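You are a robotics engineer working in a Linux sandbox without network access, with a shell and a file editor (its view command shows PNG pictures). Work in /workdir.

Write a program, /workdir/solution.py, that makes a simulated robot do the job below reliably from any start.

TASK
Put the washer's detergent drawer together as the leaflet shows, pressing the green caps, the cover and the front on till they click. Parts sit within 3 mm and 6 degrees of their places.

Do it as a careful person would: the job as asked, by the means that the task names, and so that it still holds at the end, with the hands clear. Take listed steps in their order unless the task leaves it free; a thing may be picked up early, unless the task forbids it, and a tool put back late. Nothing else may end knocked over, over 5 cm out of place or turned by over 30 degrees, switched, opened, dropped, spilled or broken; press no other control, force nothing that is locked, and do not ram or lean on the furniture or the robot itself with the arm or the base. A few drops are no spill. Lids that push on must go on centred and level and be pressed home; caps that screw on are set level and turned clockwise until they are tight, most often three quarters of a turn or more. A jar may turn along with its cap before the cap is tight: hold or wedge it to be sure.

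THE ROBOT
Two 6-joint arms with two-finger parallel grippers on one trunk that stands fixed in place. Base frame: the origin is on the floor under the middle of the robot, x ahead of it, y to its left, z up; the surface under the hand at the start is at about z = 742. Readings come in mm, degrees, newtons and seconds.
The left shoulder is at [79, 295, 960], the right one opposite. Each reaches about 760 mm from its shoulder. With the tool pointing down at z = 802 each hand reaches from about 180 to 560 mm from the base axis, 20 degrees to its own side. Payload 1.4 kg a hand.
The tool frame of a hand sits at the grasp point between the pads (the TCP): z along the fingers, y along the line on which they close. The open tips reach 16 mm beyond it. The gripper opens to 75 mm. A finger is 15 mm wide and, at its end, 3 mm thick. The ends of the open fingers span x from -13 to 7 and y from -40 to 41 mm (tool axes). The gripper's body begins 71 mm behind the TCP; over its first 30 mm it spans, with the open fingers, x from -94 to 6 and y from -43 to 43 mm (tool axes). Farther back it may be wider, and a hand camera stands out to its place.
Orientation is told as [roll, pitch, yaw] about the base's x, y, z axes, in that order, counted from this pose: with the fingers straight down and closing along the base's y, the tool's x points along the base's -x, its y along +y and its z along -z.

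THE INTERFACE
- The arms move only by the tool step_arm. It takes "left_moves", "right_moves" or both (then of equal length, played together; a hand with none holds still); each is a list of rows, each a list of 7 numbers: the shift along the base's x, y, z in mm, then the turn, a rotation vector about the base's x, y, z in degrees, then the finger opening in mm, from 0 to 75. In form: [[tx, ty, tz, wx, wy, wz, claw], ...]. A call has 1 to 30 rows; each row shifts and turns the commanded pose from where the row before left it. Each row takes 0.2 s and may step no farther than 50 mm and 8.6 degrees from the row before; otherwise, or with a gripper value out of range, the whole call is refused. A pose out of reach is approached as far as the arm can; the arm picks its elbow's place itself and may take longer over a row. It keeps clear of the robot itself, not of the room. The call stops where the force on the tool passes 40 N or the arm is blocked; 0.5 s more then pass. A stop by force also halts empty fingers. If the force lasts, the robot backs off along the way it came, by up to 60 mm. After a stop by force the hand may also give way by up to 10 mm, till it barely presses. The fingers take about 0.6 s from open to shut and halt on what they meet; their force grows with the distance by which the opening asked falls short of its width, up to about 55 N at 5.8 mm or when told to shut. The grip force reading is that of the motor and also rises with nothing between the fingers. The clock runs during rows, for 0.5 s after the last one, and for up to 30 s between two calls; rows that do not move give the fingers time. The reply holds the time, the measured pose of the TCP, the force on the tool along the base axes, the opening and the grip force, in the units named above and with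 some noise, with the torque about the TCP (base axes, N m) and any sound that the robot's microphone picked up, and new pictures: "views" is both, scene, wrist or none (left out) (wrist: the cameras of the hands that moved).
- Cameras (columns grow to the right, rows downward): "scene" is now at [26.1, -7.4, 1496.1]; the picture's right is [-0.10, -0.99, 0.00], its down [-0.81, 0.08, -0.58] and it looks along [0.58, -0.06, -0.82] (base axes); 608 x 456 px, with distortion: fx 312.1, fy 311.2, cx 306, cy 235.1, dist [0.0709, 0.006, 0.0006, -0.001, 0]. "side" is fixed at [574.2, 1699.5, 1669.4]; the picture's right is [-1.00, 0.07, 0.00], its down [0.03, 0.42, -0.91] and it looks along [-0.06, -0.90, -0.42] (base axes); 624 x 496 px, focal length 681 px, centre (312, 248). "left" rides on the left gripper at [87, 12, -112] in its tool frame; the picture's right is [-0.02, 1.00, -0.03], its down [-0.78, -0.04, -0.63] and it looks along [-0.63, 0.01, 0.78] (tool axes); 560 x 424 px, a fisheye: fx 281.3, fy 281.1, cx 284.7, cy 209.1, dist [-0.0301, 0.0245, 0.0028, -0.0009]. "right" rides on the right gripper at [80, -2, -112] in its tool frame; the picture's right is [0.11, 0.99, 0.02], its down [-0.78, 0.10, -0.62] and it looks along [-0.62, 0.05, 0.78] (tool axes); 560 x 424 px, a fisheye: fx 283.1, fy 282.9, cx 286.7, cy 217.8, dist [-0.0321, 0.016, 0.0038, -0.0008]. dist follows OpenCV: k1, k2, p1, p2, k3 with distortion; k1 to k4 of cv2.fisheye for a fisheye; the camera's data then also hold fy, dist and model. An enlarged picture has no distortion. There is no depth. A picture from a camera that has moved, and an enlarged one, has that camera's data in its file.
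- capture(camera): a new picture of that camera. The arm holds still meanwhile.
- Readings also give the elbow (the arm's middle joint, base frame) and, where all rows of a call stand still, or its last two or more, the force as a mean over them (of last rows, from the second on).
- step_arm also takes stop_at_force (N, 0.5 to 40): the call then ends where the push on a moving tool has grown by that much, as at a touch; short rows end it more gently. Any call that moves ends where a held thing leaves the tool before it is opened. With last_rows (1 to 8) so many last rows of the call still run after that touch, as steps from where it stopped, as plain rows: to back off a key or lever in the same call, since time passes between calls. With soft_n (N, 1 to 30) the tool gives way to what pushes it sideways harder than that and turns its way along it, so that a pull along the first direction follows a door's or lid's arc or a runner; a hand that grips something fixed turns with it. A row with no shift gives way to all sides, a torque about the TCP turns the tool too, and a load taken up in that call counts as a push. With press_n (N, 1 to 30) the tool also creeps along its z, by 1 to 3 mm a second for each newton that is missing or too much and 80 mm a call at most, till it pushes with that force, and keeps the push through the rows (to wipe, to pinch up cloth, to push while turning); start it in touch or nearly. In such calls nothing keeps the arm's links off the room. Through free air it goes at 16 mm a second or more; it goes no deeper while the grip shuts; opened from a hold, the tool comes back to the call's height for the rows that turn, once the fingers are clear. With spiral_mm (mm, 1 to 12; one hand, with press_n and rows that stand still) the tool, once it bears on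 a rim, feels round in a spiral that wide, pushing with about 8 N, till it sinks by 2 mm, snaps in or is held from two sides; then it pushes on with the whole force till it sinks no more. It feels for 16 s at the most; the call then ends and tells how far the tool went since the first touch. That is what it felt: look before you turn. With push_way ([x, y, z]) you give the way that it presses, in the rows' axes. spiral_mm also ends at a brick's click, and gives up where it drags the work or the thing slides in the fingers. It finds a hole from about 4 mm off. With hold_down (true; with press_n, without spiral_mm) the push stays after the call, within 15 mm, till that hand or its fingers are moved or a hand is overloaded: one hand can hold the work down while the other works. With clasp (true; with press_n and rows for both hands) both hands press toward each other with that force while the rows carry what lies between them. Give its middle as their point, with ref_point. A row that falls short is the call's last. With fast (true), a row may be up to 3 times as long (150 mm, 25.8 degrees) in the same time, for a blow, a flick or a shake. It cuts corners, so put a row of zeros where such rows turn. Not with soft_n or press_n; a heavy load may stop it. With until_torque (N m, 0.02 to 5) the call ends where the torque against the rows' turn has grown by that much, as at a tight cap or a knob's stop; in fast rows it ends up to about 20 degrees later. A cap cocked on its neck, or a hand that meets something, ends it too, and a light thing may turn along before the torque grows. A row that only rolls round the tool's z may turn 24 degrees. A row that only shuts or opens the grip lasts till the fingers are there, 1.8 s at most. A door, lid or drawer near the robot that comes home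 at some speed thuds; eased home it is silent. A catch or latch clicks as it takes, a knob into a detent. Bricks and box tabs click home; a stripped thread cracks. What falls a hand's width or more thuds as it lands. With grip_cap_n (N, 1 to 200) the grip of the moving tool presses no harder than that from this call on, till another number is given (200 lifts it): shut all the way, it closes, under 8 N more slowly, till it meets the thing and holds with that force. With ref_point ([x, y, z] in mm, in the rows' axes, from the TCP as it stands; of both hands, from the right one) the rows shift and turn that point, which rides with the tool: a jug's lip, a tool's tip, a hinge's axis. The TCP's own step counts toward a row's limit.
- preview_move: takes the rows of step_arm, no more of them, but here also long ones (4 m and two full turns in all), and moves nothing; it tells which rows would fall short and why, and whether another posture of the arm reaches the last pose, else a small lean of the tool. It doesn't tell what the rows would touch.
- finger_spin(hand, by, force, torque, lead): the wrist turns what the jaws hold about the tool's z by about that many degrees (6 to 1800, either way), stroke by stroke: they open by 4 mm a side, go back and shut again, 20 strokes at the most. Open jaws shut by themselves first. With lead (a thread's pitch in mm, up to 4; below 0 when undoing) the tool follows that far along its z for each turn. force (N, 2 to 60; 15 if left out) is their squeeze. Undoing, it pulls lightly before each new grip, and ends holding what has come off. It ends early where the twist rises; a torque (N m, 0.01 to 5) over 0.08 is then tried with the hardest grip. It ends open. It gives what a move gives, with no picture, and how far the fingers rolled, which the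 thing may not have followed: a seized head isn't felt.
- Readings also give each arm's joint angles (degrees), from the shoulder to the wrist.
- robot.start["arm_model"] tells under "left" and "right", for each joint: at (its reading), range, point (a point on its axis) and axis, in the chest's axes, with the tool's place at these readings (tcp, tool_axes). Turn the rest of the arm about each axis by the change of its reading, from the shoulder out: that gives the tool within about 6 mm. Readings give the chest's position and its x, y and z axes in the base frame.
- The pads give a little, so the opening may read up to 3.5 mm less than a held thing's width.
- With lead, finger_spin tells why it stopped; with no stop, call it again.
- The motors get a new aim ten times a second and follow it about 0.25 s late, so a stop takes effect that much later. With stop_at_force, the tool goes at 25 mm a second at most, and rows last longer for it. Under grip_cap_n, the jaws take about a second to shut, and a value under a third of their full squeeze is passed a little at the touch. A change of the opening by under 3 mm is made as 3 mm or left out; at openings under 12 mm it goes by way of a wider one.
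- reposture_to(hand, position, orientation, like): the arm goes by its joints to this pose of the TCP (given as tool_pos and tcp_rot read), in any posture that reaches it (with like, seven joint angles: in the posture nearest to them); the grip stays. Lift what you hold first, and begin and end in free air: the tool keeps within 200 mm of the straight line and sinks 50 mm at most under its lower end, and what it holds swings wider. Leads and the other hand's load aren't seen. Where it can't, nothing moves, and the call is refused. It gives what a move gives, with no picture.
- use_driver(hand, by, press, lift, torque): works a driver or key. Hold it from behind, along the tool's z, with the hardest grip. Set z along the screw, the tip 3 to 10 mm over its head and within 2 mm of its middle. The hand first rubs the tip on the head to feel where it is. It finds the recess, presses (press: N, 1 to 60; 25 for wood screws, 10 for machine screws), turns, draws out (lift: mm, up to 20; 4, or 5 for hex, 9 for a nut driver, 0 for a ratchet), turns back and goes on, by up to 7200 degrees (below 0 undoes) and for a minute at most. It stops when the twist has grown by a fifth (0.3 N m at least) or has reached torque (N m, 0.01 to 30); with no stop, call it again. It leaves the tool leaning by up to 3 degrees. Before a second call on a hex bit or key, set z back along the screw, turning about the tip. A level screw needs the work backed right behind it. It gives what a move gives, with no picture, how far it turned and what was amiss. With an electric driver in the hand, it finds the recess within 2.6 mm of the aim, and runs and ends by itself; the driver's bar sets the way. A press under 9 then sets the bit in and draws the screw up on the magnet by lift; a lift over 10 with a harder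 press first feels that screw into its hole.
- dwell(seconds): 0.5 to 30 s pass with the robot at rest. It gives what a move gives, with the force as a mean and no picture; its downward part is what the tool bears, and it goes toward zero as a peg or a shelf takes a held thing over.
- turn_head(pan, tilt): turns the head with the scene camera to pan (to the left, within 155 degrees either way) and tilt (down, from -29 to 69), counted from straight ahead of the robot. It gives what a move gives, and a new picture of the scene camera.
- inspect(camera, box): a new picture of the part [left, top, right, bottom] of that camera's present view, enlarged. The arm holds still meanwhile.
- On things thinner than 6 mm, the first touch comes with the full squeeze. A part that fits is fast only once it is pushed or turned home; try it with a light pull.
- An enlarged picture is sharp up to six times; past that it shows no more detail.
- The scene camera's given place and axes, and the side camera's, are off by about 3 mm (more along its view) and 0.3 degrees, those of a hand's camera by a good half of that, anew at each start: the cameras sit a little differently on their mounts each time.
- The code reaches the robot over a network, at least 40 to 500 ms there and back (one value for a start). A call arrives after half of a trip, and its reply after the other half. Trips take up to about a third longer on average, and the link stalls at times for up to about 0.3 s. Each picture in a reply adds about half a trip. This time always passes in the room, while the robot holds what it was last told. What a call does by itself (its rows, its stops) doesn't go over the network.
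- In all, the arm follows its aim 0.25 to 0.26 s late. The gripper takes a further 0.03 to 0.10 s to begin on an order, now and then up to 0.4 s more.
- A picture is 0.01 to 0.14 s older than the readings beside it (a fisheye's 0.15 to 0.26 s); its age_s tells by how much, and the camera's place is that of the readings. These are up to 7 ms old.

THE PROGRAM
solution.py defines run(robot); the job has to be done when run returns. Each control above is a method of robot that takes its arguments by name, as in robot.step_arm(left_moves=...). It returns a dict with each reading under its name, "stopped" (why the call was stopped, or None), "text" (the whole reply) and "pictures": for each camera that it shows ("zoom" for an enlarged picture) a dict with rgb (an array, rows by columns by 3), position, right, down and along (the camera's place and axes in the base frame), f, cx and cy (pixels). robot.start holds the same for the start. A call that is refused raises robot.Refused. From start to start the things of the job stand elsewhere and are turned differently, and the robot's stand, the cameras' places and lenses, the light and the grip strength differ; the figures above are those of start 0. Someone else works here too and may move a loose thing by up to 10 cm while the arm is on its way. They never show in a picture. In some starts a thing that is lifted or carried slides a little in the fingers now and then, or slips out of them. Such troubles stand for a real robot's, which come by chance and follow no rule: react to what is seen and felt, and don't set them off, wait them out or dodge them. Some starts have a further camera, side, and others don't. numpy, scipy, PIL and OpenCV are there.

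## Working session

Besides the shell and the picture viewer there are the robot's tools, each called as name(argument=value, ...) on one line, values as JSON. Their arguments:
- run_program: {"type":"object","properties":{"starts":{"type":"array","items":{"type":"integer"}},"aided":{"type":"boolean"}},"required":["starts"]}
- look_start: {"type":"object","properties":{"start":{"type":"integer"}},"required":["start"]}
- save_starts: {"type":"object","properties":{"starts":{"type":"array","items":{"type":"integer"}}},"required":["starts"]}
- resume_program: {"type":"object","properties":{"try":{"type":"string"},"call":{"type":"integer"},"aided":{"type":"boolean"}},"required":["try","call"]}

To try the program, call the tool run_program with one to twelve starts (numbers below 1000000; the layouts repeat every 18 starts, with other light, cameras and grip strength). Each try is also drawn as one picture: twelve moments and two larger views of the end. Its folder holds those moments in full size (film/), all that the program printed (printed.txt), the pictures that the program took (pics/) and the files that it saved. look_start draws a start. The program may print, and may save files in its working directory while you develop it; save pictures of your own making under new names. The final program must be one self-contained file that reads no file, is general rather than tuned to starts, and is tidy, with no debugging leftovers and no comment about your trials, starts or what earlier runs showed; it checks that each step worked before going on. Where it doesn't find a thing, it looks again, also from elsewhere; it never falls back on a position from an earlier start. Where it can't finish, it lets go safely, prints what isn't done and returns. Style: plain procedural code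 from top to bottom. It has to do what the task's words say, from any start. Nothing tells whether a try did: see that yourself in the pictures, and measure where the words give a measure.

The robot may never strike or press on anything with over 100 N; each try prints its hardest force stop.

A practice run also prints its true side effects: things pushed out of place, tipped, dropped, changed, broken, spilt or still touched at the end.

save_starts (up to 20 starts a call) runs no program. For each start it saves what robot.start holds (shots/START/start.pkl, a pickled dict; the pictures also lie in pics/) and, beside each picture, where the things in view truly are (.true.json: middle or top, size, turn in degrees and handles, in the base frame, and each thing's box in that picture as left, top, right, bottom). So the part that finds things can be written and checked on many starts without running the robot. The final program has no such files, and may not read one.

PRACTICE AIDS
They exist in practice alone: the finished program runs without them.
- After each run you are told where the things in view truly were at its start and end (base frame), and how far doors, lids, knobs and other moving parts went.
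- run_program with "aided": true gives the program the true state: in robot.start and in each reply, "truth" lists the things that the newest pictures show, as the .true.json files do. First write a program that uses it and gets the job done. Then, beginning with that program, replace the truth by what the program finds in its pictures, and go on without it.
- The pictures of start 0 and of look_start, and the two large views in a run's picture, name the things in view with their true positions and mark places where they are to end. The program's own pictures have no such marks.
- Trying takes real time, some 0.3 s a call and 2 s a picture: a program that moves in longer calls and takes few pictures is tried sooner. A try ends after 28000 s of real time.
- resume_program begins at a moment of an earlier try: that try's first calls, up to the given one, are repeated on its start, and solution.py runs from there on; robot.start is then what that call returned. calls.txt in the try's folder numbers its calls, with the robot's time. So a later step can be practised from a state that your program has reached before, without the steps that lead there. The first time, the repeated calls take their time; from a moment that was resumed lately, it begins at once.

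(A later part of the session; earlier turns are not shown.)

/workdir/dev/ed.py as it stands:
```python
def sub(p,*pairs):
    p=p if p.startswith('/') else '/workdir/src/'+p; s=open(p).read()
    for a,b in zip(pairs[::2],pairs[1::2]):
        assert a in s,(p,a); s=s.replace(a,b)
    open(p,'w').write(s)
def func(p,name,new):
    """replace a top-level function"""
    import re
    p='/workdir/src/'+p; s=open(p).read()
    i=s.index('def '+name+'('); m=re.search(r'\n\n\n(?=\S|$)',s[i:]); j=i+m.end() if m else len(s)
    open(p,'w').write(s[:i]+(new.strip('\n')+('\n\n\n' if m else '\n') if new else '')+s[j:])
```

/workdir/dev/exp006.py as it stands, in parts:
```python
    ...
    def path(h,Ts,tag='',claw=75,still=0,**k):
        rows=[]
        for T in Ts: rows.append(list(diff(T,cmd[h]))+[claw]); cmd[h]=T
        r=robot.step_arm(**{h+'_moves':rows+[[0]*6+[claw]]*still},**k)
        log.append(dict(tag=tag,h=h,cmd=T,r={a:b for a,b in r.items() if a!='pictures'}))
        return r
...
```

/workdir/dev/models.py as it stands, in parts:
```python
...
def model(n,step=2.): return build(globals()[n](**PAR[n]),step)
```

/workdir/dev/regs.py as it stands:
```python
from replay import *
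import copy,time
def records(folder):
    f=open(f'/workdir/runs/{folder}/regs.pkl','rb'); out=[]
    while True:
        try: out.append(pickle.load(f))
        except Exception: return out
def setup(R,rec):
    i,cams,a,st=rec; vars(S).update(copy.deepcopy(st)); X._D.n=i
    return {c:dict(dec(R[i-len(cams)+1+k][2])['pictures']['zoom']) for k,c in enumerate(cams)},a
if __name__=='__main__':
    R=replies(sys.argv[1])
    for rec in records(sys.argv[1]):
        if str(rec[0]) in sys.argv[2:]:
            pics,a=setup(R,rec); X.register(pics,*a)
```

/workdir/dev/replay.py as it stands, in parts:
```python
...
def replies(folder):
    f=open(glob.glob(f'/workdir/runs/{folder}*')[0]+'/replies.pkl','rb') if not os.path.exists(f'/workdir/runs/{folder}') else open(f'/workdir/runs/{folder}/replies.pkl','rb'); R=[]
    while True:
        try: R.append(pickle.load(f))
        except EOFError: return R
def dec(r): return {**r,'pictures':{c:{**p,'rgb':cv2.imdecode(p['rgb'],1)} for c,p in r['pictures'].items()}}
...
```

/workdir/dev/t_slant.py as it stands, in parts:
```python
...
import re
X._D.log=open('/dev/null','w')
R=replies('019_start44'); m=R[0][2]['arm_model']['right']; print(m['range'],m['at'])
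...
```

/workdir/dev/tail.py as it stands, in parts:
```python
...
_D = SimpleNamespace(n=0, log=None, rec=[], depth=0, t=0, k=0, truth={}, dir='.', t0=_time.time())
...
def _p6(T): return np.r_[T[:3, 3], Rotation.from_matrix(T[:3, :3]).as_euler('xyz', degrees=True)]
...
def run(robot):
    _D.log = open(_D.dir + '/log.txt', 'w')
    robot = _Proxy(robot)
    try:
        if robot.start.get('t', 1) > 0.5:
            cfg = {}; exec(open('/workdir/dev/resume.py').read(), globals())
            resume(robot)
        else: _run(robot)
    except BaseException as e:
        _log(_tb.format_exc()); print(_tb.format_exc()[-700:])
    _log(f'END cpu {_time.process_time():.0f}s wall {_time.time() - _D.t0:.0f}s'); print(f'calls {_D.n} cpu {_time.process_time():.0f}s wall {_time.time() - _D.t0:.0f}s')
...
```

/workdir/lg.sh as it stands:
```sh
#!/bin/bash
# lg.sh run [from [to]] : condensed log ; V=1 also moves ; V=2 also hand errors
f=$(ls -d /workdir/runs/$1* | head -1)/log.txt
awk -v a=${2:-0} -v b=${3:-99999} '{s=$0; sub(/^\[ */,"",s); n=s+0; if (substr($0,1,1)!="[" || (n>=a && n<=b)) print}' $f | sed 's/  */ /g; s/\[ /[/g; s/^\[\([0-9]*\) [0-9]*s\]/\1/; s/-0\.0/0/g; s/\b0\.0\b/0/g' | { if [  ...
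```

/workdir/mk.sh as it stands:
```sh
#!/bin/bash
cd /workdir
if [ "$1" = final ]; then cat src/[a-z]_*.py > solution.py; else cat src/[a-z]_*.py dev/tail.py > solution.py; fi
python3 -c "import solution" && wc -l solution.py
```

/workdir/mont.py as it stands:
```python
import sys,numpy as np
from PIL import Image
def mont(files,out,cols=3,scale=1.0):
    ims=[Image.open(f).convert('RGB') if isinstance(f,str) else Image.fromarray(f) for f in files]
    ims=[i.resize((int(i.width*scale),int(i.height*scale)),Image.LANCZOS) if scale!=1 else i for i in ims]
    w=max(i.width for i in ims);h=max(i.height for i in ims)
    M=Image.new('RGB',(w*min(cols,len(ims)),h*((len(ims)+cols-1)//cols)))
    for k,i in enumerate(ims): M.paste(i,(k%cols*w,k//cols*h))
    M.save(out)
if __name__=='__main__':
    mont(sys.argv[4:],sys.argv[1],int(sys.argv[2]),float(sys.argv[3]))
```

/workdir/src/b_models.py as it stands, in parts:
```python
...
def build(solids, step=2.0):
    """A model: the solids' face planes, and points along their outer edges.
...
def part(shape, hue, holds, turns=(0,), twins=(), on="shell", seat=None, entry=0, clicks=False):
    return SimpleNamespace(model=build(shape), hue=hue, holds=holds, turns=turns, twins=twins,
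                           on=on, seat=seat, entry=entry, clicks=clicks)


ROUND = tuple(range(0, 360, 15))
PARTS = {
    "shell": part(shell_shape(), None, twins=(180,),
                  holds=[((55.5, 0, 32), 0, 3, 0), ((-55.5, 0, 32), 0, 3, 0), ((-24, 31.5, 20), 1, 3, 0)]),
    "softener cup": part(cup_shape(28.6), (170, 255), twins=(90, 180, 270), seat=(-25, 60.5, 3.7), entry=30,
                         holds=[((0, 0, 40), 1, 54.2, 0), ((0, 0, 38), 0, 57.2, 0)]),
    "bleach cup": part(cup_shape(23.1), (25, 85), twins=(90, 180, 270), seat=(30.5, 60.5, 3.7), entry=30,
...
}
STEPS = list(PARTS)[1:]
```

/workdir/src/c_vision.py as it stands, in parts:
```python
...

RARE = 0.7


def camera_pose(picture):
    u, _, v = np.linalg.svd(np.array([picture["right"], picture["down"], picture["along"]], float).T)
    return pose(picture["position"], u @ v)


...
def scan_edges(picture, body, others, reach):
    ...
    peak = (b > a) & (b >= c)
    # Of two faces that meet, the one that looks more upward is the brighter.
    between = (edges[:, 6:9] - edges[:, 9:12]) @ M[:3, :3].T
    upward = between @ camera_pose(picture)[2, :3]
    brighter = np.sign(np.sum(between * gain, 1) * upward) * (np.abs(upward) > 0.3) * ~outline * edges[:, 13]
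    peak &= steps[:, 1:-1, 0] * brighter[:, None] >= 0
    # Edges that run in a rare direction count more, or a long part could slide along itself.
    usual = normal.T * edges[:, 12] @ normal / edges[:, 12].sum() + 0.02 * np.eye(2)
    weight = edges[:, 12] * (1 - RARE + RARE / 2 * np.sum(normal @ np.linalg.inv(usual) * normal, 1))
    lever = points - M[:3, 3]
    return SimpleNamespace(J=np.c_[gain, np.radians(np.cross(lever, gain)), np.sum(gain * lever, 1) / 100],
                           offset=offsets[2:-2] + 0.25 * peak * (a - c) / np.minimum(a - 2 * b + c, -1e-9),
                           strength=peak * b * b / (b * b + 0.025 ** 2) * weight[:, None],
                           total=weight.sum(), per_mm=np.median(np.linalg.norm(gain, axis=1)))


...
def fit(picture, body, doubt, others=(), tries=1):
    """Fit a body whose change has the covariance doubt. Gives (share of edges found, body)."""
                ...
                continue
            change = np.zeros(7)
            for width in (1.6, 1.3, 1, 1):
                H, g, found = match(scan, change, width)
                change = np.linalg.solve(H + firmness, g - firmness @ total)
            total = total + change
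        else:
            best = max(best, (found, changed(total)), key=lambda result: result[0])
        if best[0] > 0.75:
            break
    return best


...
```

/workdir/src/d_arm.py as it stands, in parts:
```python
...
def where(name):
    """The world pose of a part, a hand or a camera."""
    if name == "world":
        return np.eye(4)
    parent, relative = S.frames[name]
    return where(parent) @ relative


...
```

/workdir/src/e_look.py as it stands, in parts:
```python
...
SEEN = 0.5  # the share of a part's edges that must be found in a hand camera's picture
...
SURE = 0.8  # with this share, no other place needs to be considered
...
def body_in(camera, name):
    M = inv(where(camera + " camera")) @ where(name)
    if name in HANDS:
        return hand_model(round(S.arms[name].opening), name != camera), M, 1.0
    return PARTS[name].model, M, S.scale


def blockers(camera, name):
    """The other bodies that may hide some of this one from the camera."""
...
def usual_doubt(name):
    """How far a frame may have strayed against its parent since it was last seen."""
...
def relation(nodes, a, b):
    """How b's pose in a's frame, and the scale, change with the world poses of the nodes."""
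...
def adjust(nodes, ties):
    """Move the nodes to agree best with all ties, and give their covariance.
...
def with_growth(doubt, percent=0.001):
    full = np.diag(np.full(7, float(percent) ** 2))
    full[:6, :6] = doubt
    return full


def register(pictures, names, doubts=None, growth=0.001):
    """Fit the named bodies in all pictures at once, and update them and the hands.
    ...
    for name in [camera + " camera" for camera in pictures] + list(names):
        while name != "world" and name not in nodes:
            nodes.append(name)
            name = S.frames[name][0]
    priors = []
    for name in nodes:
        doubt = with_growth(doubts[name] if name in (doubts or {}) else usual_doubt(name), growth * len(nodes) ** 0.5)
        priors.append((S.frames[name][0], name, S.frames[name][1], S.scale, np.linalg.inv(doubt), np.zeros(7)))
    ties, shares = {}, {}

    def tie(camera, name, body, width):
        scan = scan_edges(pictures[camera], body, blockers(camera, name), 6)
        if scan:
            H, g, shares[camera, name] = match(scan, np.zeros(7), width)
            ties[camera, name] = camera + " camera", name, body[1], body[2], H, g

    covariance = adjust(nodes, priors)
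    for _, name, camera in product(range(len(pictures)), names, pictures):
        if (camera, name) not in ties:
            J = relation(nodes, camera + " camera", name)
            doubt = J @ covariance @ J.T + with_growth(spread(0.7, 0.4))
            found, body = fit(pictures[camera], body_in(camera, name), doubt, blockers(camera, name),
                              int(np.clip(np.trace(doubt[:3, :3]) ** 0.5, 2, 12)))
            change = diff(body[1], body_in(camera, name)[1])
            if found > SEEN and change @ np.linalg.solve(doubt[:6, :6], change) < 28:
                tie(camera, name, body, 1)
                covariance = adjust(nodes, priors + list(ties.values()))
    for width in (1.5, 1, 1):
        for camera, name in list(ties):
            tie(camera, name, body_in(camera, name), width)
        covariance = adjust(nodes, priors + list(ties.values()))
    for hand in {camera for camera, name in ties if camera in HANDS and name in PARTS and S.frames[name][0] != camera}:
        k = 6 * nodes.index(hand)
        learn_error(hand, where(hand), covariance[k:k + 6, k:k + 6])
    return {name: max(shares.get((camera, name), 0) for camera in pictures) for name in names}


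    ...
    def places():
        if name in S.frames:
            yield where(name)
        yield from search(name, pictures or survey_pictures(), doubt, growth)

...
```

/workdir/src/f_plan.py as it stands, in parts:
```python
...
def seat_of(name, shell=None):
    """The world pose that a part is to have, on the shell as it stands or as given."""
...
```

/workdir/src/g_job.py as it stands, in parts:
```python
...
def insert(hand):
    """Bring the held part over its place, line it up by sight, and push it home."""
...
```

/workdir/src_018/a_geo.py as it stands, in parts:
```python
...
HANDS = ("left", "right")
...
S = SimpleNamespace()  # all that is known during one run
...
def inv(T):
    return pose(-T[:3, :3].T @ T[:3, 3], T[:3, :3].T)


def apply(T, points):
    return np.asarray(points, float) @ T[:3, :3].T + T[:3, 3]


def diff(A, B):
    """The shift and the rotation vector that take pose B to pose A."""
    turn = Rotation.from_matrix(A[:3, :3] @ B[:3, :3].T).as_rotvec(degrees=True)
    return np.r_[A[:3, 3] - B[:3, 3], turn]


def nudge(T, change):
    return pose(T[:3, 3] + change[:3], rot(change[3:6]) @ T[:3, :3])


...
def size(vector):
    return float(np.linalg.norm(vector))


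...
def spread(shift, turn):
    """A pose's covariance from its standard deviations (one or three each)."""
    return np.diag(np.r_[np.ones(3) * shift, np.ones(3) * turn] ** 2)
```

```bash
cd /workdir; W=400 ./lg.sh 019_start40 80 115 | grep -v "plan_watch\|> "; V=1 W=130 ./lg.sh 019_start40 85 95 | grep '^[0-9]* \.'; W=400 ./lg.sh 019_start47 138 170 | grep -v "plan_watch\|> \|shell \["
```

```text
80 REG ['left'] {'softener cup': 0.85} (0.2s)
80 softener cup [538.9 175.0 753.1 1.0 0.3 96.4] moved [-1.3 -0.4 0 0.5 -0.5 0]
85 REG ['right', 'left'] {'shell': 0.84, 'softener cup': 0.85} (0.6s)
85 shell [339.5 0.6 735.3 -0.2 0.1 43.9] moved [0.4 0 0 -0.1 0.2 -0.2]
85 softener cup [278.1 26.5 819.1 -1.2 -1.1 44.0] moved [0.2 0.4 -0.4 -0.5 0.2 0] VS SEAT [-1.8 1.5 80.2 -1.0 -1.2 0.1]
88 REG ['right', 'left'] {'shell': 0.85, 'softener cup': 0.83} (0.6s)
88 shell [339.6 0.7 735.2 -0.1 0 44.0] moved [0.2 0.1 -0.1 0.1 0 0]
88 softener cup [280.2 26.1 781.0 -1.2 0 43.6] moved [-0.4 0.3 0.3 -0.5 -0.4 -0.1] VS SEAT [-0.6 0 42.3 -1.0 0 -0.3]
101 THREAD False 13 [-0.2 -0.1 3.2 -0.1] [1.1 -2.9 0.3 -0.1] [1.1 -2.9 0.3 -0.1] [0.7 -2.6 0.1 -0.2] [2.1 -2.0 0 0] [1.3 -2.3 0 0.1] [3.9 -1.7 0 -0.1] [0.6 -1.4 -0.1 0] [3.4 -1.4 0.4 -0.2] [-0.1 -0.4 -0.2 0.3] [3.0 -1.6 0.3 -0.4]
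105 REG ['right', 'left'] {'shell': 0.84, 'softener cup': 0.85} (0.5s)
105 shell [339.6 0.9 735.3 -0.2 0.1 43.8] moved [0 0.2 0 -0.1 0.1 -0.1]
105 softener cup [280.0 30.7 780.2 0.4 -0.2 44.0] moved [0.2 -0.2 0 0.2 0.3 0] VS SEAT [2.1 3.3 41.4 0.6 -0.3 0.2]
111 THREAD True 6 [0.4 -1.4 3.1 -0.2] [0.3 -0.9 1.8 -0.1] [-0.8 0.2 0 -0.1] [-0.7 -0.1 -6.6 0]
114 REG ['right', 'left'] {'shell': 0.85, 'softener cup': 0.79} (0.6s)
114 shell [339.2 1.0 735.2 -0.2 0 43.7] moved [-0.4 0 -0.1 0.1 -0.1 -0.1]
114 softener cup [280.2 25.9 760.3 -0.4 0.6 44.2] moved [-1.0 0.2 0.7 -0.6 -0.7 -0.3] VS SEAT [-0.9 -0.6 21.7 -0.2 0.7 0.5]
115 . l 15 [-0.4 0.3 -53.7] at [281.8 45.1 792.2] F [-2.4 3.8 0.5] o 52.4 40.0 {'stop_at_force': 14} !! stopped in row 12 (left hand)
86 . l 6 [2.5 1.3 -37.1] at [283.5 44.8 833.0] F [0.1 0.8 0.9] o 52.4 39.8 
89 . l 2 [1.0 -0.1 -4.5] at [282.9 46.9 826.8] F [-1.3 1.6 0.2] o 52.4 40.4 
90 . l 2 [0.9 -1.4 -2.0] at [283.9 45.1 825.1] F [-0.9 0.8 -0.4] o 52.4 40.4 
91 . l 2 [0.3 -0.3 -2.2] at [284.3 44.4 823.8] F [-1.7 0 0.4] o 52.4 40.0 
92 . l 12 [0 0.1 -9.4] at [285.7 41.7 820.7] F [0.5 0.2 2.4] o 52.4 40.0 
93 . l 8 [0 0 0] at [285.7 41.7 820.7] F [0 0.5 2.2] o 52.4 40.1 
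94 . l 9 [-2.6 2.3 0] at [285.3 42.0 820.3] F [0.4 0 3.4] o 52.4 40.3 
95 . l 8 [3.0 0 0] at [286.6 42.6 820.2] F [-2.0 -0.3 2.9] o 52.4 39.7 
141 REG ['right', 'left'] {'shell': 0.84, 'softener cup': 0.92, 'first cap': 0.84} (0.6s)
141 softener cup [399.1 -26.3 741.5 0.8 -1.3 -136.5] moved [0 -0.1 -0.1 0.1 -0.2 -0.1] VS SEAT [0.5 0.5 -0.1 0.7 -1.4 -0.2]
141 first cap [409.4 -27.9 816.9 -0.8 0.5 44.0] moved [-0.6 -0.1 0.9 0 0 0] VS SEAT [-4.7 -0.3 68.5 0 -0.8 -179.4]
144 REG ['right', 'left'] {'shell': 0.87, 'softener cup': 0.93, 'first cap': 0.87} (0.6s)
144 softener cup [399.2 -26.3 741.3 0.9 -1.0 -136.5] moved [-0.2 0.1 0 0.1 0.4 0] VS SEAT [0.3 0.6 -0.1 0.9 -1.0 -0.2]
144 first cap [407.6 -30.1 794.1 -0.1 0 44.1] moved [-1.0 0.8 0.5 -0.8 -0.8 -0.1] VS SEAT [-2.5 -0.3 45.7 0.8 -1.0 -179.4]
158 THREAD False 14 [0.9 -1.2 2.9 -0.1] [-0.3 -0.7 0.3 -0.3] [-0.1 -0.6 -0.6 -0.1] [-0.1 -0.6 -0.6 -0.1] [-0.5 -0.6 -0.7 -0.2] [1.7 0.1 -0.5 0.1] [0.5 -1.1 -0.3 0] [1.2 -1.4 -0.2 -0.1] [-1.0 -0.6 -0.6 -0.1] [1.3 -0.2 -0.7 -0.3] [-1.3 -0.3 -0.8 0.2] [-0.2 -1.1 -0.9 -0.5]
162 REG ['right', 'left'] {'shell': 0.86, 'softener cup': 0.93, 'first cap': 0.85} (0.6s)
162 softener cup [399.5 -26.1 741.4 0.9 -0.7 -136.3] moved [0.2 0.3 0 0 0.2 0.1] VS SEAT [0.5 0.8 0 0.9 -0.8 -0.1]
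162 first cap [404.5 -34.4 791.1 -1.6 1.4 43.2] moved [0.5 -0.8 -0.3 0.7 0.3 0.3] VS SEAT [2.8 0.6 42.5 -0.7 0.7 179.5]
166 THREAD True 4 [0.3 -0.4 2.8 0.3] [-0.4 0.4 -6.6 0]
169 REG ['right', 'left'] {'shell': 0.84, 'softener cup': 0.93, 'first cap': 0.82} (0.5s)
169 softener cup [399.2 -26.2 741.2 1.3 -1.2 -136.4] moved [0.1 -0.3 -0.2 0.4 -0.4 0] VS SEAT [0.6 0.6 -0.2 1.2 -1.3 -0.1]
169 first cap [406.8 -32.6 773.4 -1.3 0.5 43.6] moved [-0.2 -0.7 0.3 0.6 -0.2 0] VS SEAT [-0.4 1.0 25.1 -0.1 -0.7 -180.0]
170 . l 16 [-0.6 0.7 -56.8] at [409.4 -35.9 802.9] F [1.8 -0.5 0.8] o 13.5 37.2 {'stop_at_force': 14} !! stopped in row 16 (left hand)
```

```bash
cd /workdir; cat > /tmp/e.py <<'E'
import sys; sys.path.insert(0,'/workdir/dev')
from ed import *
sub('b_models.py',"    return SimpleNamespace(model=build(shape), hue=hue,","    return SimpleNamespace(shape=shape, model=build(shape), hue=hue,",
"STEPS = list(PARTS)[1:]\n",'''STEPS = list(PARTS)[1:]


def shell_with(names):
    """One model of the shell and of these parts in their places."""
    def place(name):
        return 0 if name == "shell" else np.add(PARTS[name].seat, place(PARTS[name].on))

    return build([solid + place(name) for name in ("shell", *names) for solid in PARTS[name].shape])
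''')
E
python3 /tmp/e.py; ./mk.sh; cd dev; cat > t_regs.py <<'E'
from regs import *
X._D.log=open('/dev/null','w'); reg=X.register.__wrapped__
t=time.time(); comp={k:shell_with(STEPS[2:k]) for k in (5,6,7,8)}; bare=shell_with([]); print(time.time()-t,[len(m.planes) for m in comp.values()])
X.RARE=float(sys.argv[1]); join=int(sys.argv[2]); only=sys.argv[3].split(','); rng=np.random.default_rng(1); out=[]
for fo in sorted(os.listdir('/workdir/runs')):
    if not fo.startswith('019') or not os.path.exists(f'/workdir/runs/{fo}/regs.pkl'): continue
    R=replies(fo)
    for rec in records(fo):
        names=rec[2][0]
        if names[-1] not in only or len(rec[1])<2: continue
        res=[]
        for k in range(3):
            pics,a=setup(R,rec); n=STEPS.index(names[-1]); PARTS['shell'].model=bare
            if join and n>=5:
                PARTS['shell'].model=comp[n]
                for m in STEPS[2:n]: del S.frames[m]
            if k:
                for m in (*HANDS,names[-1]):
                    d=usual_doubt(m); S.frames[m]=S.frames[m][0],nudge(S.frames[m][1],rng.multivariate_normal(np.zeros(6),d))
            sh=reg(pics,*a); res.append((inv(where('shell'))@where(names[-1]),sh))
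        dev=[np.linalg.norm(apply(r[0],PARTS[names[-1]].model.cloud)-apply(res[0][0],PARTS[names[-1]].model.cloud),axis=1).mean() if PARTS[names[-1]].turns is not ROUND else size(r[0][:3,3]-res[0][0][:3,3]) for r in res[1:]]
        out.append((fo,rec[0],dev,res[0][1]['shell'],res[0][1][names[-1]]))
d=np.array([o[2] for o in out]); print(sys.argv[1:],len(d),'dev pct',np.percentile(d,[50,75,90,97]),'n>1',(d>1).sum(),'shell',100*np.percentile([o[3] for o in out],[0,10,50]),'part',100*np.percentile([o[4] for o in out],[0,10,50]))
print([(o[0][-2:],o[1],round(float(max(o[2])),1)) for o in out if max(o[2])>1])
E
export OMP_NUM_THREADS=1 OPENBLAS_NUM_THREADS=1; (timeout 570 python3 t_regs.py 0 0 front & timeout 570 python3 t_regs.py 0.7 1 front; wait)
```

```text
1545 solution.py
2.0377004146575928 [426, 798, 812, 896]
['0.7', '1', 'front'] 33 dev pct [0.1 0.5 1.9 6.7] n>1 11 shell [61.1 75.2 82.5] part [61.2 76.4 83.3]
[('37', 338, 9.2), ('40', 448, 6.5), ('44', 402, 1.7), ('44', 406, 1.1), ('44', 450, 2.1), ('47', 340, 4.5), ('47', 352, 4.3)]
2.045123338699341 [426, 798, 812, 896]
['0', '0', 'front'] 33 dev pct [0.2 1.4 4.5 8.0] n>1 19 shell [71.8 76.5 83.0] part [66.7 77.2 83.3]
[('37', 338, 6.7), ('37', 358, 3.9), ('40', 448, 11.1), ('40', 451, 3.1), ('40', 465, 1.5), ('41', 325, 3.8), ('41', 342, 2.5), ('44', 371, 2.1), ('44', 374, 3.8), ('44', 392, 2.0), ('44', 402, 8.0), ('44', 406, 8.2), ('44', 455, 4.6), ('45', 343, 1.5), ('47', 352, 5.0)]
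```

```bash
cd /workdir/dev; cat > t_regs2.py <<'E'
from regs import *
X._D.log=open('/dev/null','w'); reg=X.register
comp=shell_with(STEPS[2:7]); rng=np.random.default_rng(1)
f0=X.fit; tr=[]
def f(p,b,d,o=(),t=1):
    r=f0(p,b,d,o,t); tr.append('%.2f(%d,%.0f)'%(r[0],t,size(diff(r[1][1],b[1])[:3]))); return r
X.fit=f
for fo,i in (('37',338),('40',448),('47',340),('47',352)):
    fo='019_start'+fo; R=replies(fo); rec=[r for r in records(fo) if r[0]==i][0]
    for k in range(6):
        pics,a=setup(R,rec); PARTS['shell'].model=comp; X._D.n=i*10+k
        for m in STEPS[2:7]: del S.frames[m]
        if k:
            for m in (*HANDS,'front'):
                d=usual_doubt(m); S.frames[m]=S.frames[m][0],nudge(S.frames[m][1],rng.multivariate_normal(np.zeros(6),d))
        tr.clear(); sh=reg(pics,*a); print(fo[-2:],i,k,X._p6(inv(seat_of('front'))@where('front')),*tr,100*np.array(list(sh.values())))
E
python3 t_regs2.py
```

```text
37 338 0 [-0.3 -4.9 78.9  6.6  3.2 -1.9] 0.85(12,5) 0.81(6,0) 0.61(4,5) 0.34(2,2) 0.37(2,3) [85.3 61.2]
37 338 1 [-0.1 -6.0 84.0 -6.2  3.0 -2.8] 0.85(12,6) 0.82(6,3) 0.68(4,9) 0.59(2,1) [84.7 66.0]
37 338 2 [-0.1 -6.1 84.0 -6.3  3.0 -2.8] 0.86(12,13) 0.83(6,12) 0.68(4,7) 0.60(2,1) [85.3 66.1]
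37 338 3 [-0.5 -5.5 78.8  6.8  3.3 -2.5] 0.86(12,14) 0.80(6,3) 0.61(4,7) 0.34(2,2) 0.37(2,2) [85.0 61.5]
37 338 4 [ 1.3 -7.3 72.9 -8.9  1.6 -3.0] 0.85(12,11) 0.83(5,3) 0.77(4,13) 0.61(4,5) 0.59(2,5) [85.2 58.8]
37 338 5 [-0.1 -4.8 80.1 -6.7  3.1 -3.5] 0.85(12,14) 0.83(6,3) 0.67(4,12) 0.58(4,8) 0.75(2,6) [84.9 57.2]
40 448 0 [-0.6 -4.6 78.5 -2.0  0.2 -0.7] 0.84(12,51) 0.78(12,4) 0.76(4,2) 0.83(2,1) [82.5 82.5]
40 448 1 [-0.6 -4.4 78.2 -2.1  0.3 -0.7] 0.41(12,100) 0.79(12,12) 0.45(12,40) 0.83(4,4) 0.24(12,48) 0.46(12,65) [77.9 82.9]
40 448 2 [-0.6 -4.4 78.3 -2.1  0.4 -0.7] 0.27(12,121) 0.78(12,11) 0.53(12,88) 0.83(4,8) 0.19(2,6) [77.8 82.7]
40 448 3 [-0.6 -4.6 78.5 -2.1  0.2 -0.7] 0.83(12,18) 0.77(12,3) 0.76(4,6) 0.83(2,1) [82.6 82.5]
40 448 4 [-1.1 -2.0 84.8  0.4  0.3 -0.7] 0.51(12,85) 0.77(12,17) 0.58(4,12) 0.69(2,4) 0.59(2,2) [78.1 58.0]
40 448 5 [-0.6 -4.5 78.5 -2.0  0.2 -0.7] 0.84(12,32) 0.77(12,5) 0.76(4,4) 0.83(2,1) [82.7 82.7]
47 340 0 [ 0.4 -1.9 57.6  1.3  0.1 -0.3] 0.71(6,1) 0.82(4,1) 0.68(4,0) 0.89(2,0) [81.7 89.1]
47 340 1 [ 0.4 -1.9 57.6  1.3  0.1 -0.3] 0.67(6,4) 0.81(4,3) 0.68(4,8) 0.89(2,1) [81.8 89.1]
47 340 2 [ 0.4 -1.9 57.7  1.3  0.1 -0.3] 0.67(6,5) 0.81(4,4) 0.68(4,2) 0.89(2,1) [81.6 89.2]
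47 340 3 [ 3.1 -2.3 58.3  0.7 -0.0  0.1] 0.66(6,1) 0.82(4,1) 0.67(4,4) 0.56(2,3) 0.59(2,2) [81.2 56.1]
47 340 4 [ 0.4 -1.9 57.6  1.4  0.1 -0.3] 0.74(6,5) 0.81(4,1) 0.68(4,2) 0.89(2,0) [81.6 89.2]
47 340 5 [ 0.4 -1.9 57.6  1.3  0.1 -0.3] 0.70(6,3) 0.81(4,1) 0.68(4,4) 0.89(2,0) [81.7 89.1]
47 352 0 [ 2.9  1.4 -1.1 -2.0  0.8  1.4] 0.77(6,5) 0.82(4,2) 0.72(4,3) 0.86(2,3) 0.86(2,3) [82.3 71.4]
47 352 1 [-0.1  0.5  0.1 -0.1  0.0  0.4] 0.75(6,4) 0.81(4,6) 0.72(4,3) 0.89(2,2) [82.1 89.1]
47 352 2 [-0.1  0.5  0.1 -0.1  0.1  0.4] 0.69(6,7) 0.82(4,4) 0.72(4,5) 0.89(2,2) [82.1 88.8]
47 352 3 [-0.1  0.5  0.1 -0.1  0.0  0.4] 0.73(6,8) 0.82(4,2) 0.72(4,4) 0.89(2,2) [82.1 89.0]
47 352 4 [-0.1  0.5  0.1 -0.1  0.1  0.4] 0.77(6,4) 0.80(4,4) 0.72(4,2) 0.89(2,2) [82.2 88.8]
47 352 5 [-0.1  0.5  0.0 -0.1  0.1  0.4] 0.71(6,8) 0.82(4,3) 0.72(4,5) 0.89(2,2) [82.1 89.0]
```

```bash
cd /workdir; python3 mont.py /tmp/m.png 1 0.7 /tmp/o/o3380_front.jpg /tmp/o/o3400_front.jpg; W=200 ./lg.sh 019_start37 325 358 | grep "front"
```

```text
325 REG ['right'] {'front': 0.73} (0.3s)
325 front [654.4 -223.8 752.3 0 -0.2 -93.4] moved [0 -0.3 0 0.3 0 0.3]
333 REG ['right'] {'front': 0.63} (0.3s)
333 front [671.7 -225.7 769.1 24.3 -1.9 -94.5] moved [0.2 0.7 4.0 -5.0 -1.7 0.2]
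333 > insert front
338 REG ['left', 'right'] {'shell': 0.86, 'front': 0.67} (1.1s)
338 front [418.9 -67.7 830.8 -6.2 3.2 42.0] moved [0.2 -3.3 -9.3 6.3 1.3 -0.6] VS SEAT [-0.1 -6.6 83.7 -5.8 2.9 -2.7]
341 REG ['left', 'right'] {'shell': 0.82, 'front': 0.79} (0.9s)
341 front [416.3 -68.4 805.8 -6.7 1.9 43.6] moved [0.1 -4.5 2.8 5.5 0.1 0.4] VS SEAT [-2.1 -4.5 59.0 -6.4 1.7 -1.2]
353 REG ['left', 'right'] {'shell': 0.84, 'front': 0.81} (0.8s)
353 front [413.2 -63.9 789.3 1.4 0.4 44.5] moved [-0.4 2.0 0.8 -1.9 -0.1 0] VS SEAT [-0.2 0.7 42.6 1.7 0.2 0.1]
358 REG ['left', 'right'] {'shell': 0.87, 'front': 0.81} (1.0s)
358 front [415.9 -67.0 746.4 -0.7 -0.1 43.8] moved [-1.8 1.4 0.6 0.5 -0.1 -0.3] VS SEAT [0 0.1 -0.4 -0.4 -0.3 -0.1]
```

View /tmp/m.png

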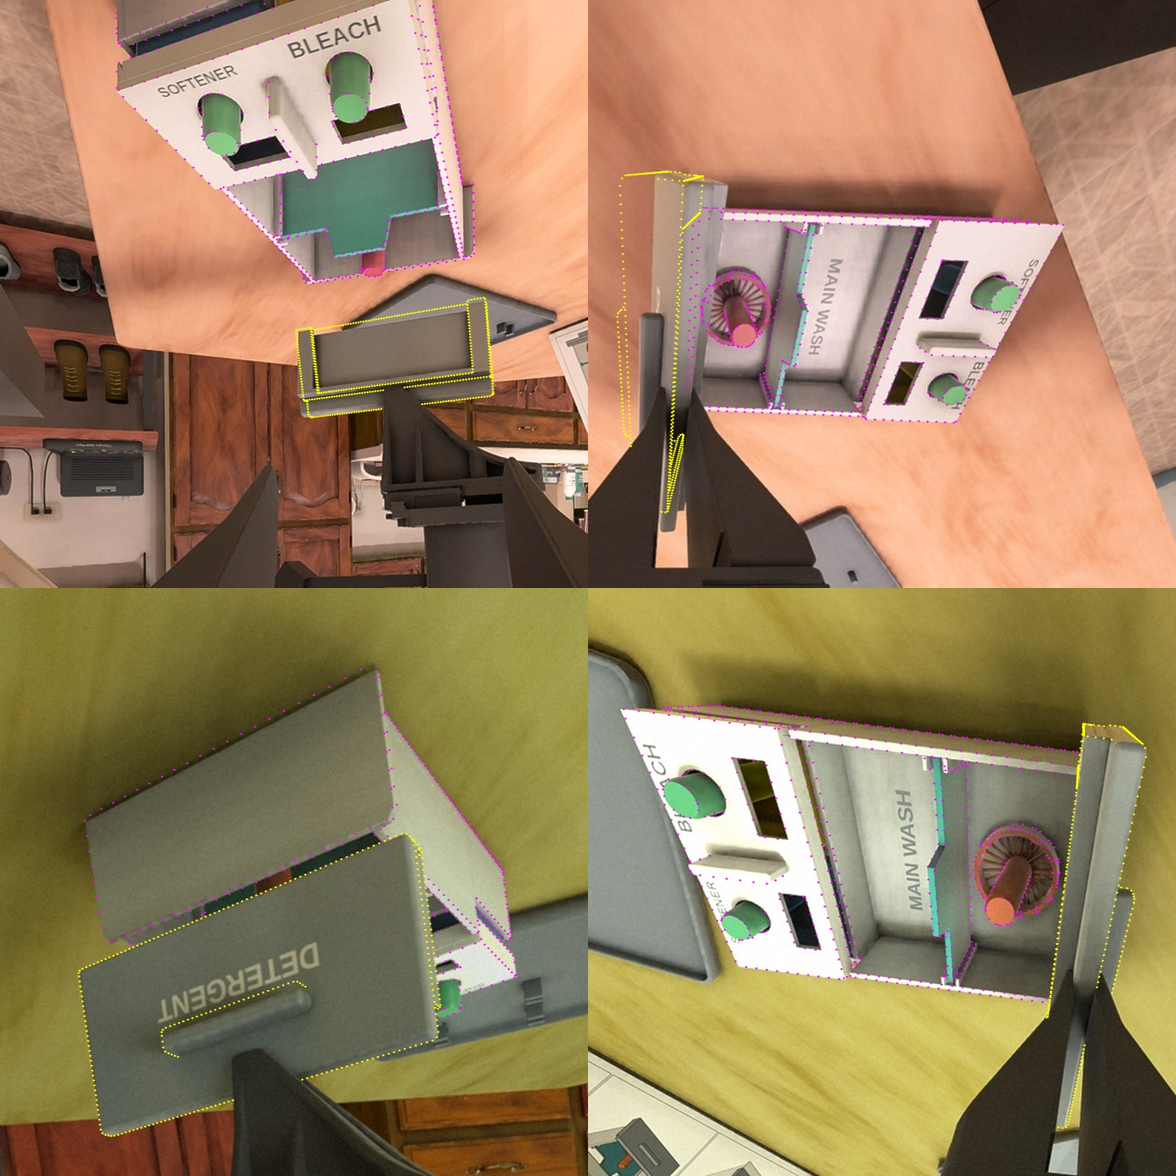

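```bash
cd /workdir; cat > /tmp/e.py <<'E'
import sys; sys.path.insert(0,'/workdir/dev')
from ed import *
sub('c_vision.py',"(1 - RARE + RARE / 2 * ","(0.3 + 0.35 * ","RARE = 0.7\n\n\n","","if best[0] > 0.75:","if best[0] > 0.8:")
sub('e_look.py','''    covariance = adjust(nodes, priors)
    for _, name, camera in product(range(len(pictures)), names, pictures):
        if (camera, name) not in ties:
            J = relation(nodes, camera + " camera", name)
            doubt = J @ covariance @ J.T + with_growth(spread(0.7, 0.4))
            found, body = fit(pictures[camera], body_in(camera, name), doubt, blockers(camera, name),
                              int(np.clip(np.trace(doubt[:3, :3]) ** 0.5, 2, 12)))
            change = diff(body[1], body_in(camera, name)[1])
            if found > SEEN and change @ np.linalg.solve(doubt[:6, :6], change) < 28:
                tie(camera, name, body, 1)
                covariance = adjust(nodes, priors + list(ties.values()))
''','''    covariance = adjust(nodes, priors)
    # The clearest fits are taken first, and narrow down the search for the others.
    for least, name, camera in product((SURE, 0.7, SEEN), names, pictures):
        if (camera, name) in ties:
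            continue
        J, expected = relation(nodes, camera + " camera", name), body_in(camera, name)
        doubt = J @ covariance @ J.T + with_growth(spread(0.7, 0.4))
        tries = int(np.clip(np.trace(doubt[:3, :3]) ** 0.5 / 2, 1, 8))
        fits.setdefault((camera, name), []).append(fit(pictures[camera], expected, doubt, blockers(camera, name), tries))
        for found, body in sorted(fits[camera, name], key=lambda result: -result[0]):
            change = diff(body[1], expected[1])
            if found > least and change @ np.linalg.solve(doubt[:6, :6], change) < 28:
                tie(camera, name, body, 1)
                covariance = adjust(nodes, priors + list(ties.values()))
                break
''',"    ties, shares = {}, {}\n","    fits, ties, shares = {}, {}, {}\n")
E
python3 /tmp/e.py; ./mk.sh; cd dev; sed -i 's/^X.RARE=float(sys.argv\[1\]); //' t_regs.py
export OMP_NUM_THREADS=1 OPENBLAS_NUM_THREADS=1; (timeout 570 python3 t_regs.py 0 1 front & timeout 570 python3 t_regs.py 0.7 1 gate; wait)
```

```text
1546 solution.py
1.6834163665771484 [426, 798, 812, 896]
['0.7', '1', 'gate'] 28 dev pct [0.1 0.1 0.3 2.3] n>1 4 shell [78.4 80.9 83.6] part [70.1 71.9 77.1]
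[('37', 320, 1.9), ('40', 339, 1.9), ('45', 326, 4.0), ('47', 319, 3.0)]
1.7328670024871826 [426, 798, 812, 896]
['0', '1', 'front'] 33 dev pct [0.1 0.1 0.8 2.1] n>1 6 shell [71.5 75.2 82.7] part [66.1 77.5 83.5]
[('44', 402, 1.2), ('44', 450, 2.1), ('46', 327, 3.4), ('47', 347, 1.1), ('47', 352, 6.2)]
```

```bash
cd /workdir/dev; sed -i "s/for fo,i in .*/for fo,i,nm in (('45',326,'gate'),('47',319,'gate'),('46',327,'front'),('47',352,'front')):/; s/PARTS\['shell'\].model=comp;/n=STEPS.index(nm); PARTS['shell'].model=shell_with(STEPS[2:n]);/; s/for m in STEPS\[2:7\]/for m in STEPS[2:n]/; s/(\*HANDS,'front')/(*HANDS,nm)/; s/seat_of('front'))@where('front')/seat_of(nm))@where(nm)/" t_regs2.py; python3 t_regs2.py; cd ..;  python3 mont.py /tmp/m.png 1 0.8 /tmp/o/o3260_gate.jpg /tmp/o/o3190_gate.jpg
```

```text
45 326 0 [ 0.3 -0.2  0.0 -0.3  0.1  0.2] 0.87(3,1) 0.82(2,1) 0.86(2,1) 0.68(1,1) 0.67(1,1) 0.69(1,1) [87.4 84.7]
45 326 1 [ 0.3 -0.2  0.0 -0.3  0.1  0.2] 0.87(3,3) 0.82(2,2) 0.86(2,2) 0.68(1,2) 0.68(1,2) 0.68(1,2) [87.4 84.6]
45 326 2 [ 0.0 -2.3 -1.9  0.4  0.2  0.1] 0.86(3,6) 0.85(2,9) 0.83(2,3) 0.63(1,1) 0.66(1,1) 0.64(1,1) [87.4 82.4]
45 326 3 [ 0.3 -0.2  0.0 -0.3  0.1  0.3] 0.87(3,4) 0.82(2,3) 0.87(2,2) 0.69(1,2) 0.68(1,1) 0.69(1,2) [87.4 85.2]
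45 326 4 [ 0.3 -0.2  0.0 -0.3  0.1  0.2] 0.84(3,7) 0.82(2,3) 0.86(2,1) 0.69(1,1) 0.68(1,1) 0.69(1,1) [87.5 84.8]
45 326 5 [ 0.3 -0.2  0.0 -0.3  0.1  0.2] 0.86(3,6) 0.82(2,1) 0.86(2,1) 0.69(1,1) 0.69(1,1) 0.66(1,1) [87.4 84.8]
47 319 0 [ 0.1 -0.1 -0.2 -0.3 -0.0 -0.4] 0.77(3,1) 0.82(2,3) 0.74(3,1) 0.73(2,1) 0.77(3,0) 0.77(2,2) 0.64(1,2) [81.5 70.6]
47 319 1 [ 0.1 -0.1 -0.2 -0.2  0.1 -0.3] 0.77(3,5) 0.82(2,5) 0.67(3,6) 0.68(2,2) 0.77(3,7) 0.77(2,1) 0.72(1,1) [81.6 71.6]
47 319 2 [-0.8  2.2 -1.8 -0.8 -0.0 -0.4] 0.74(3,8) 0.81(2,4) 0.71(3,11) 0.72(2,4) 0.75(3,8) 0.74(2,3) 0.68(1,1) 0.69(1,1) [80.7 71.7]
47 319 3 [-0.8  2.0 -1.8 -1.0 -0.0 -0.3] 0.76(3,8) 0.82(2,3) 0.64(3,3) 0.66(2,0) 0.76(3,7) 0.77(2,3) 0.61(1,2) 0.61(1,2) [80.8 71.6]
47 319 4 [ 0.1 -0.1 -0.2 -0.3 -0.0 -0.5] 0.77(3,2) 0.82(2,6) 0.71(3,4) 0.69(2,4) 0.77(3,4) 0.77(2,1) 0.72(1,2) [81.4 72.2]
47 319 5 [ 0.2 -0.1 -0.2 -0.3 -0.1 -0.4] 0.77(3,2) 0.82(2,3) 0.77(3,4) 0.64(2,7) 0.77(3,1) 0.76(2,2) 0.72(1,2) [81.5 70.8]
46 327 0 [ 2.9 10.1 67.3  5.3 -2.7  0.6] 0.69(4,5) 0.86(3,2) 0.68(4,8) 0.69(2,5) 0.68(4,5) 0.68(4,8) 0.64(2,4) 0.68(4,5) 0.72(2,7) 0.86(1,4) [85.8 84.0]
46 327 1 [ 3.7  7.4 68.7  0.9 -5.1 -3.4] 0.72(4,4) 0.88(3,8) 0.71(4,8) 0.67(2,6) 0.72(4,5) 0.72(2,12) 0.64(2,8) 0.51(2,11) 0.34(1,1) [85.0 50.0]
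46 327 2 [ 2.9 10.2 67.2  5.4 -2.8  0.6] 0.71(4,3) 0.88(3,7) 0.68(4,8) 0.64(2,8) 0.70(4,3) 0.72(2,7) 0.86(1,4) [85.8 84.0]
46 327 3 [ 2.9 10.2 67.3  5.4 -2.7  0.6] 0.65(4,6) 0.86(3,4) 0.71(4,13) 0.70(2,11) 0.65(4,5) 0.71(4,13) 0.86(1,5) 0.74(1,3) [85.8 84.2]
46 327 4 [ 2.9 10.1 67.3  5.4 -2.7  0.6] 0.68(4,4) 0.85(3,2) 0.72(4,9) 0.54(2,8) 0.68(4,5) 0.72(4,9) 0.85(1,5) 0.74(1,2) [85.7 83.8]
46 327 5 [ 2.8 10.2 67.3  5.3 -2.8  0.6] 0.65(4,8) 0.86(3,2) 0.71(4,15) 0.69(2,8) 0.65(4,8) 0.71(4,15) 0.86(1,6) 0.73(1,3) [85.9 84.0]
47 352 0 [-0.1  0.5  0.0 -0.1  0.1  0.4] 0.77(3,5) 0.82(2,1) 0.71(3,2) 0.89(2,4) 0.76(2,5) 0.72(1,3) [82.1 89.0]
47 352 1 [-0.1  0.5  0.1 -0.1  0.0  0.4] 0.75(3,4) 0.81(2,5) 0.72(3,4) 0.89(2,4) 0.75(2,4) 0.72(1,2) [82.0 88.9]
47 352 2 [-0.1  0.5  0.1 -0.1  0.1  0.4] 0.69(3,7) 0.82(2,3) 0.71(3,7) 0.89(2,4) 0.69(2,9) 0.72(2,11) 0.77(1,1) [82.1 89.0]
47 352 3 [-0.1  0.5  0.1 -0.2  0.1  0.4] 0.72(3,8) 0.82(2,4) 0.72(3,5) 0.89(2,5) 0.74(2,5) 0.72(1,2) [82.1 88.9]
47 352 4 [-0.1  0.5  0.1 -0.1  0.1  0.4] 0.77(3,4) 0.81(2,4) 0.72(3,4) 0.83(2,4) 0.76(2,3) 0.72(1,2) [82.2 88.9]
47 352 5 [-0.1  0.5  0.0 -0.1  0.1  0.4] 0.71(3,8) 0.82(2,2) 0.72(3,5) 0.89(2,3) 0.74(2,8) 0.72(1,3) [82.1 88.8]
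```

View /tmp/m.png

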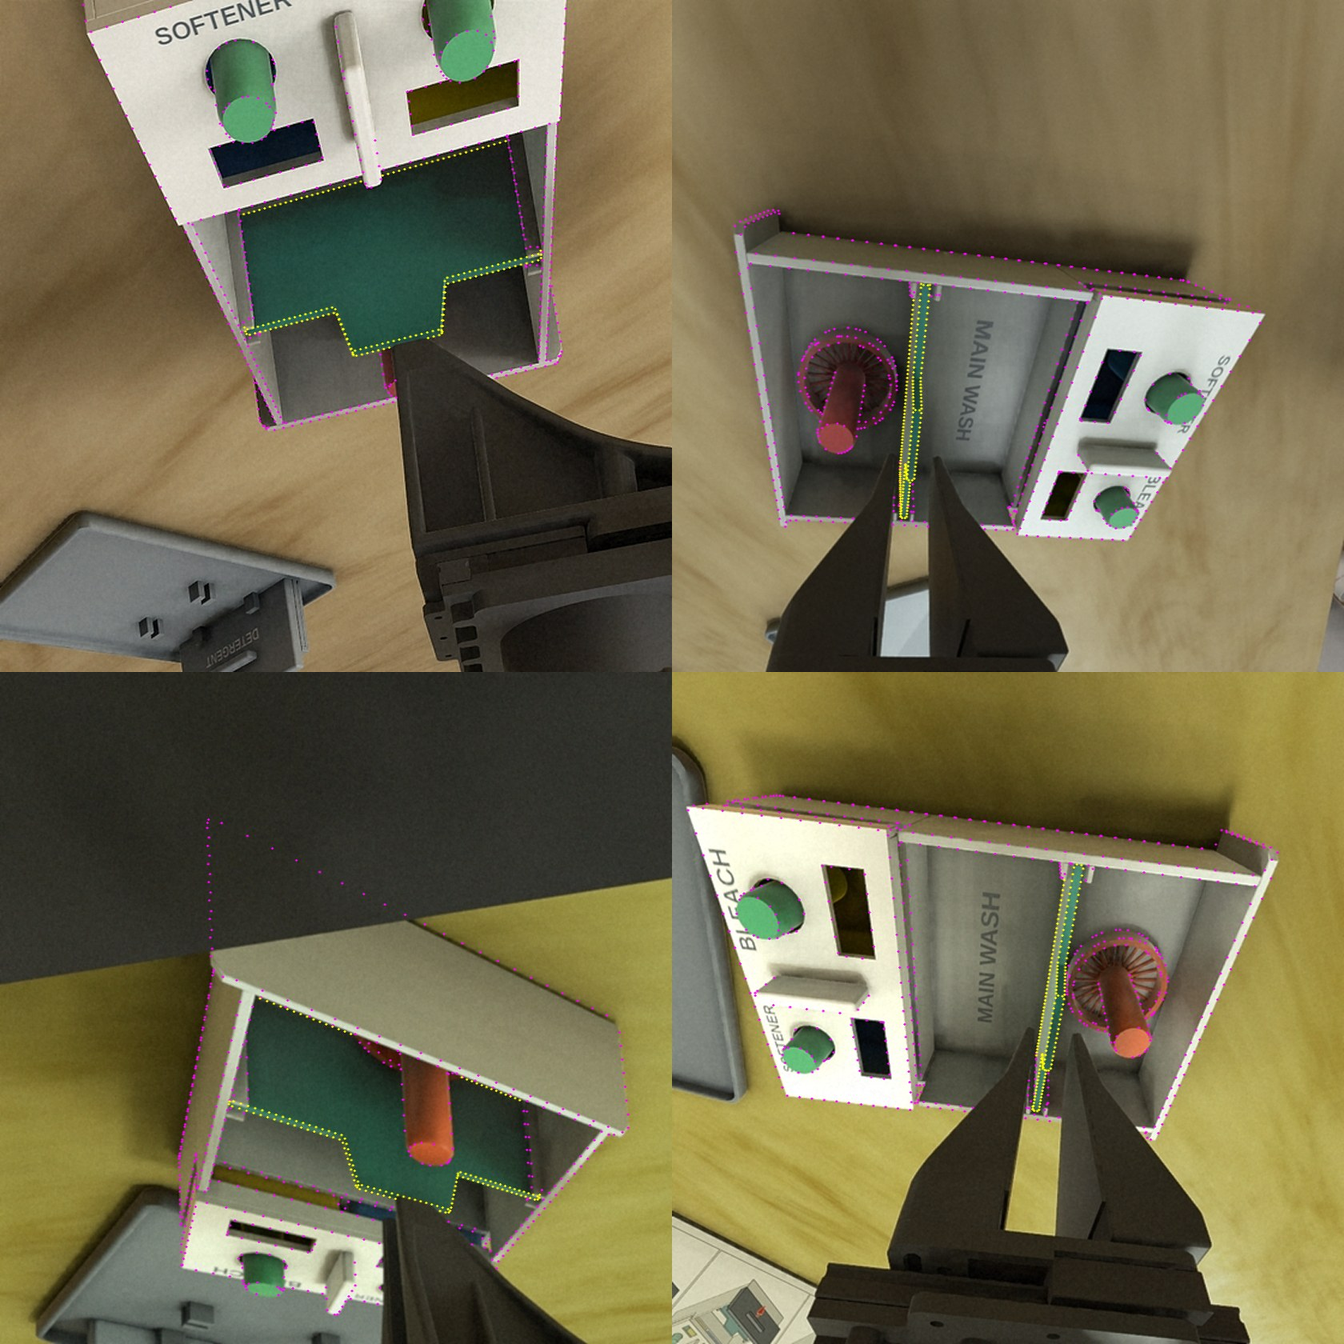

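```bash
cd /workdir/dev; cat > t_plate.py <<'E'
from regs import *
fo='019_start47'; R=replies(fo); rec=[r for r in records(fo) if r[0]==319][0]
pics,a=setup(R,rec); p=pics['left']; E=where('left camera')
rays=[E[:3,:3]@[(u/0.8/1.5-p['cx'])/p['f'],((v-672)/0.8/1.5-p['cy'])/p['f'],1] for u,v in ((0,982),(672,880))]
n=np.cross(*rays); print(E[:3,3])
sp=dec(R[1][2])['pictures']['scene']; C=camera_pose(sp); im=sp['rgb']
for u in (230,300,380):
    col=im[250:400,u].astype(float).sum(1); v=250+np.argmin(np.diff(col))+1
    K=np.array([[sp['f'],0,sp['cx']],[0,sp.get('fy',sp['f']),sp['cy']],[0,0,1]])
    d=C[:3,:3]@np.r_[cv2.undistortPoints(np.float32([[[u,v]]]),K,np.array(sp['dist']))[0,0],1]
    print(u,v,C[:3,3]+d*(n@(E[:3,3]-C[:3,3]))/(n@d))
E
python3 t_plate.py; python3 -c "
import cv2
im=cv2.imread('/workdir/start0/pics/000_side.png'); cv2.imwrite('/tmp/c.png',cv2.resize(im[80:400,250:624],None,fx=2,fy=2,interpolation=cv2.INTER_CUBIC))"
```

```text
[ 47.6 172.3 988.6]
230 349 [158.9 155.6 863.6]
300 265 [755.0 -15.1 193.2]
380 349 [ 159.9 -192.7  860.1]
```

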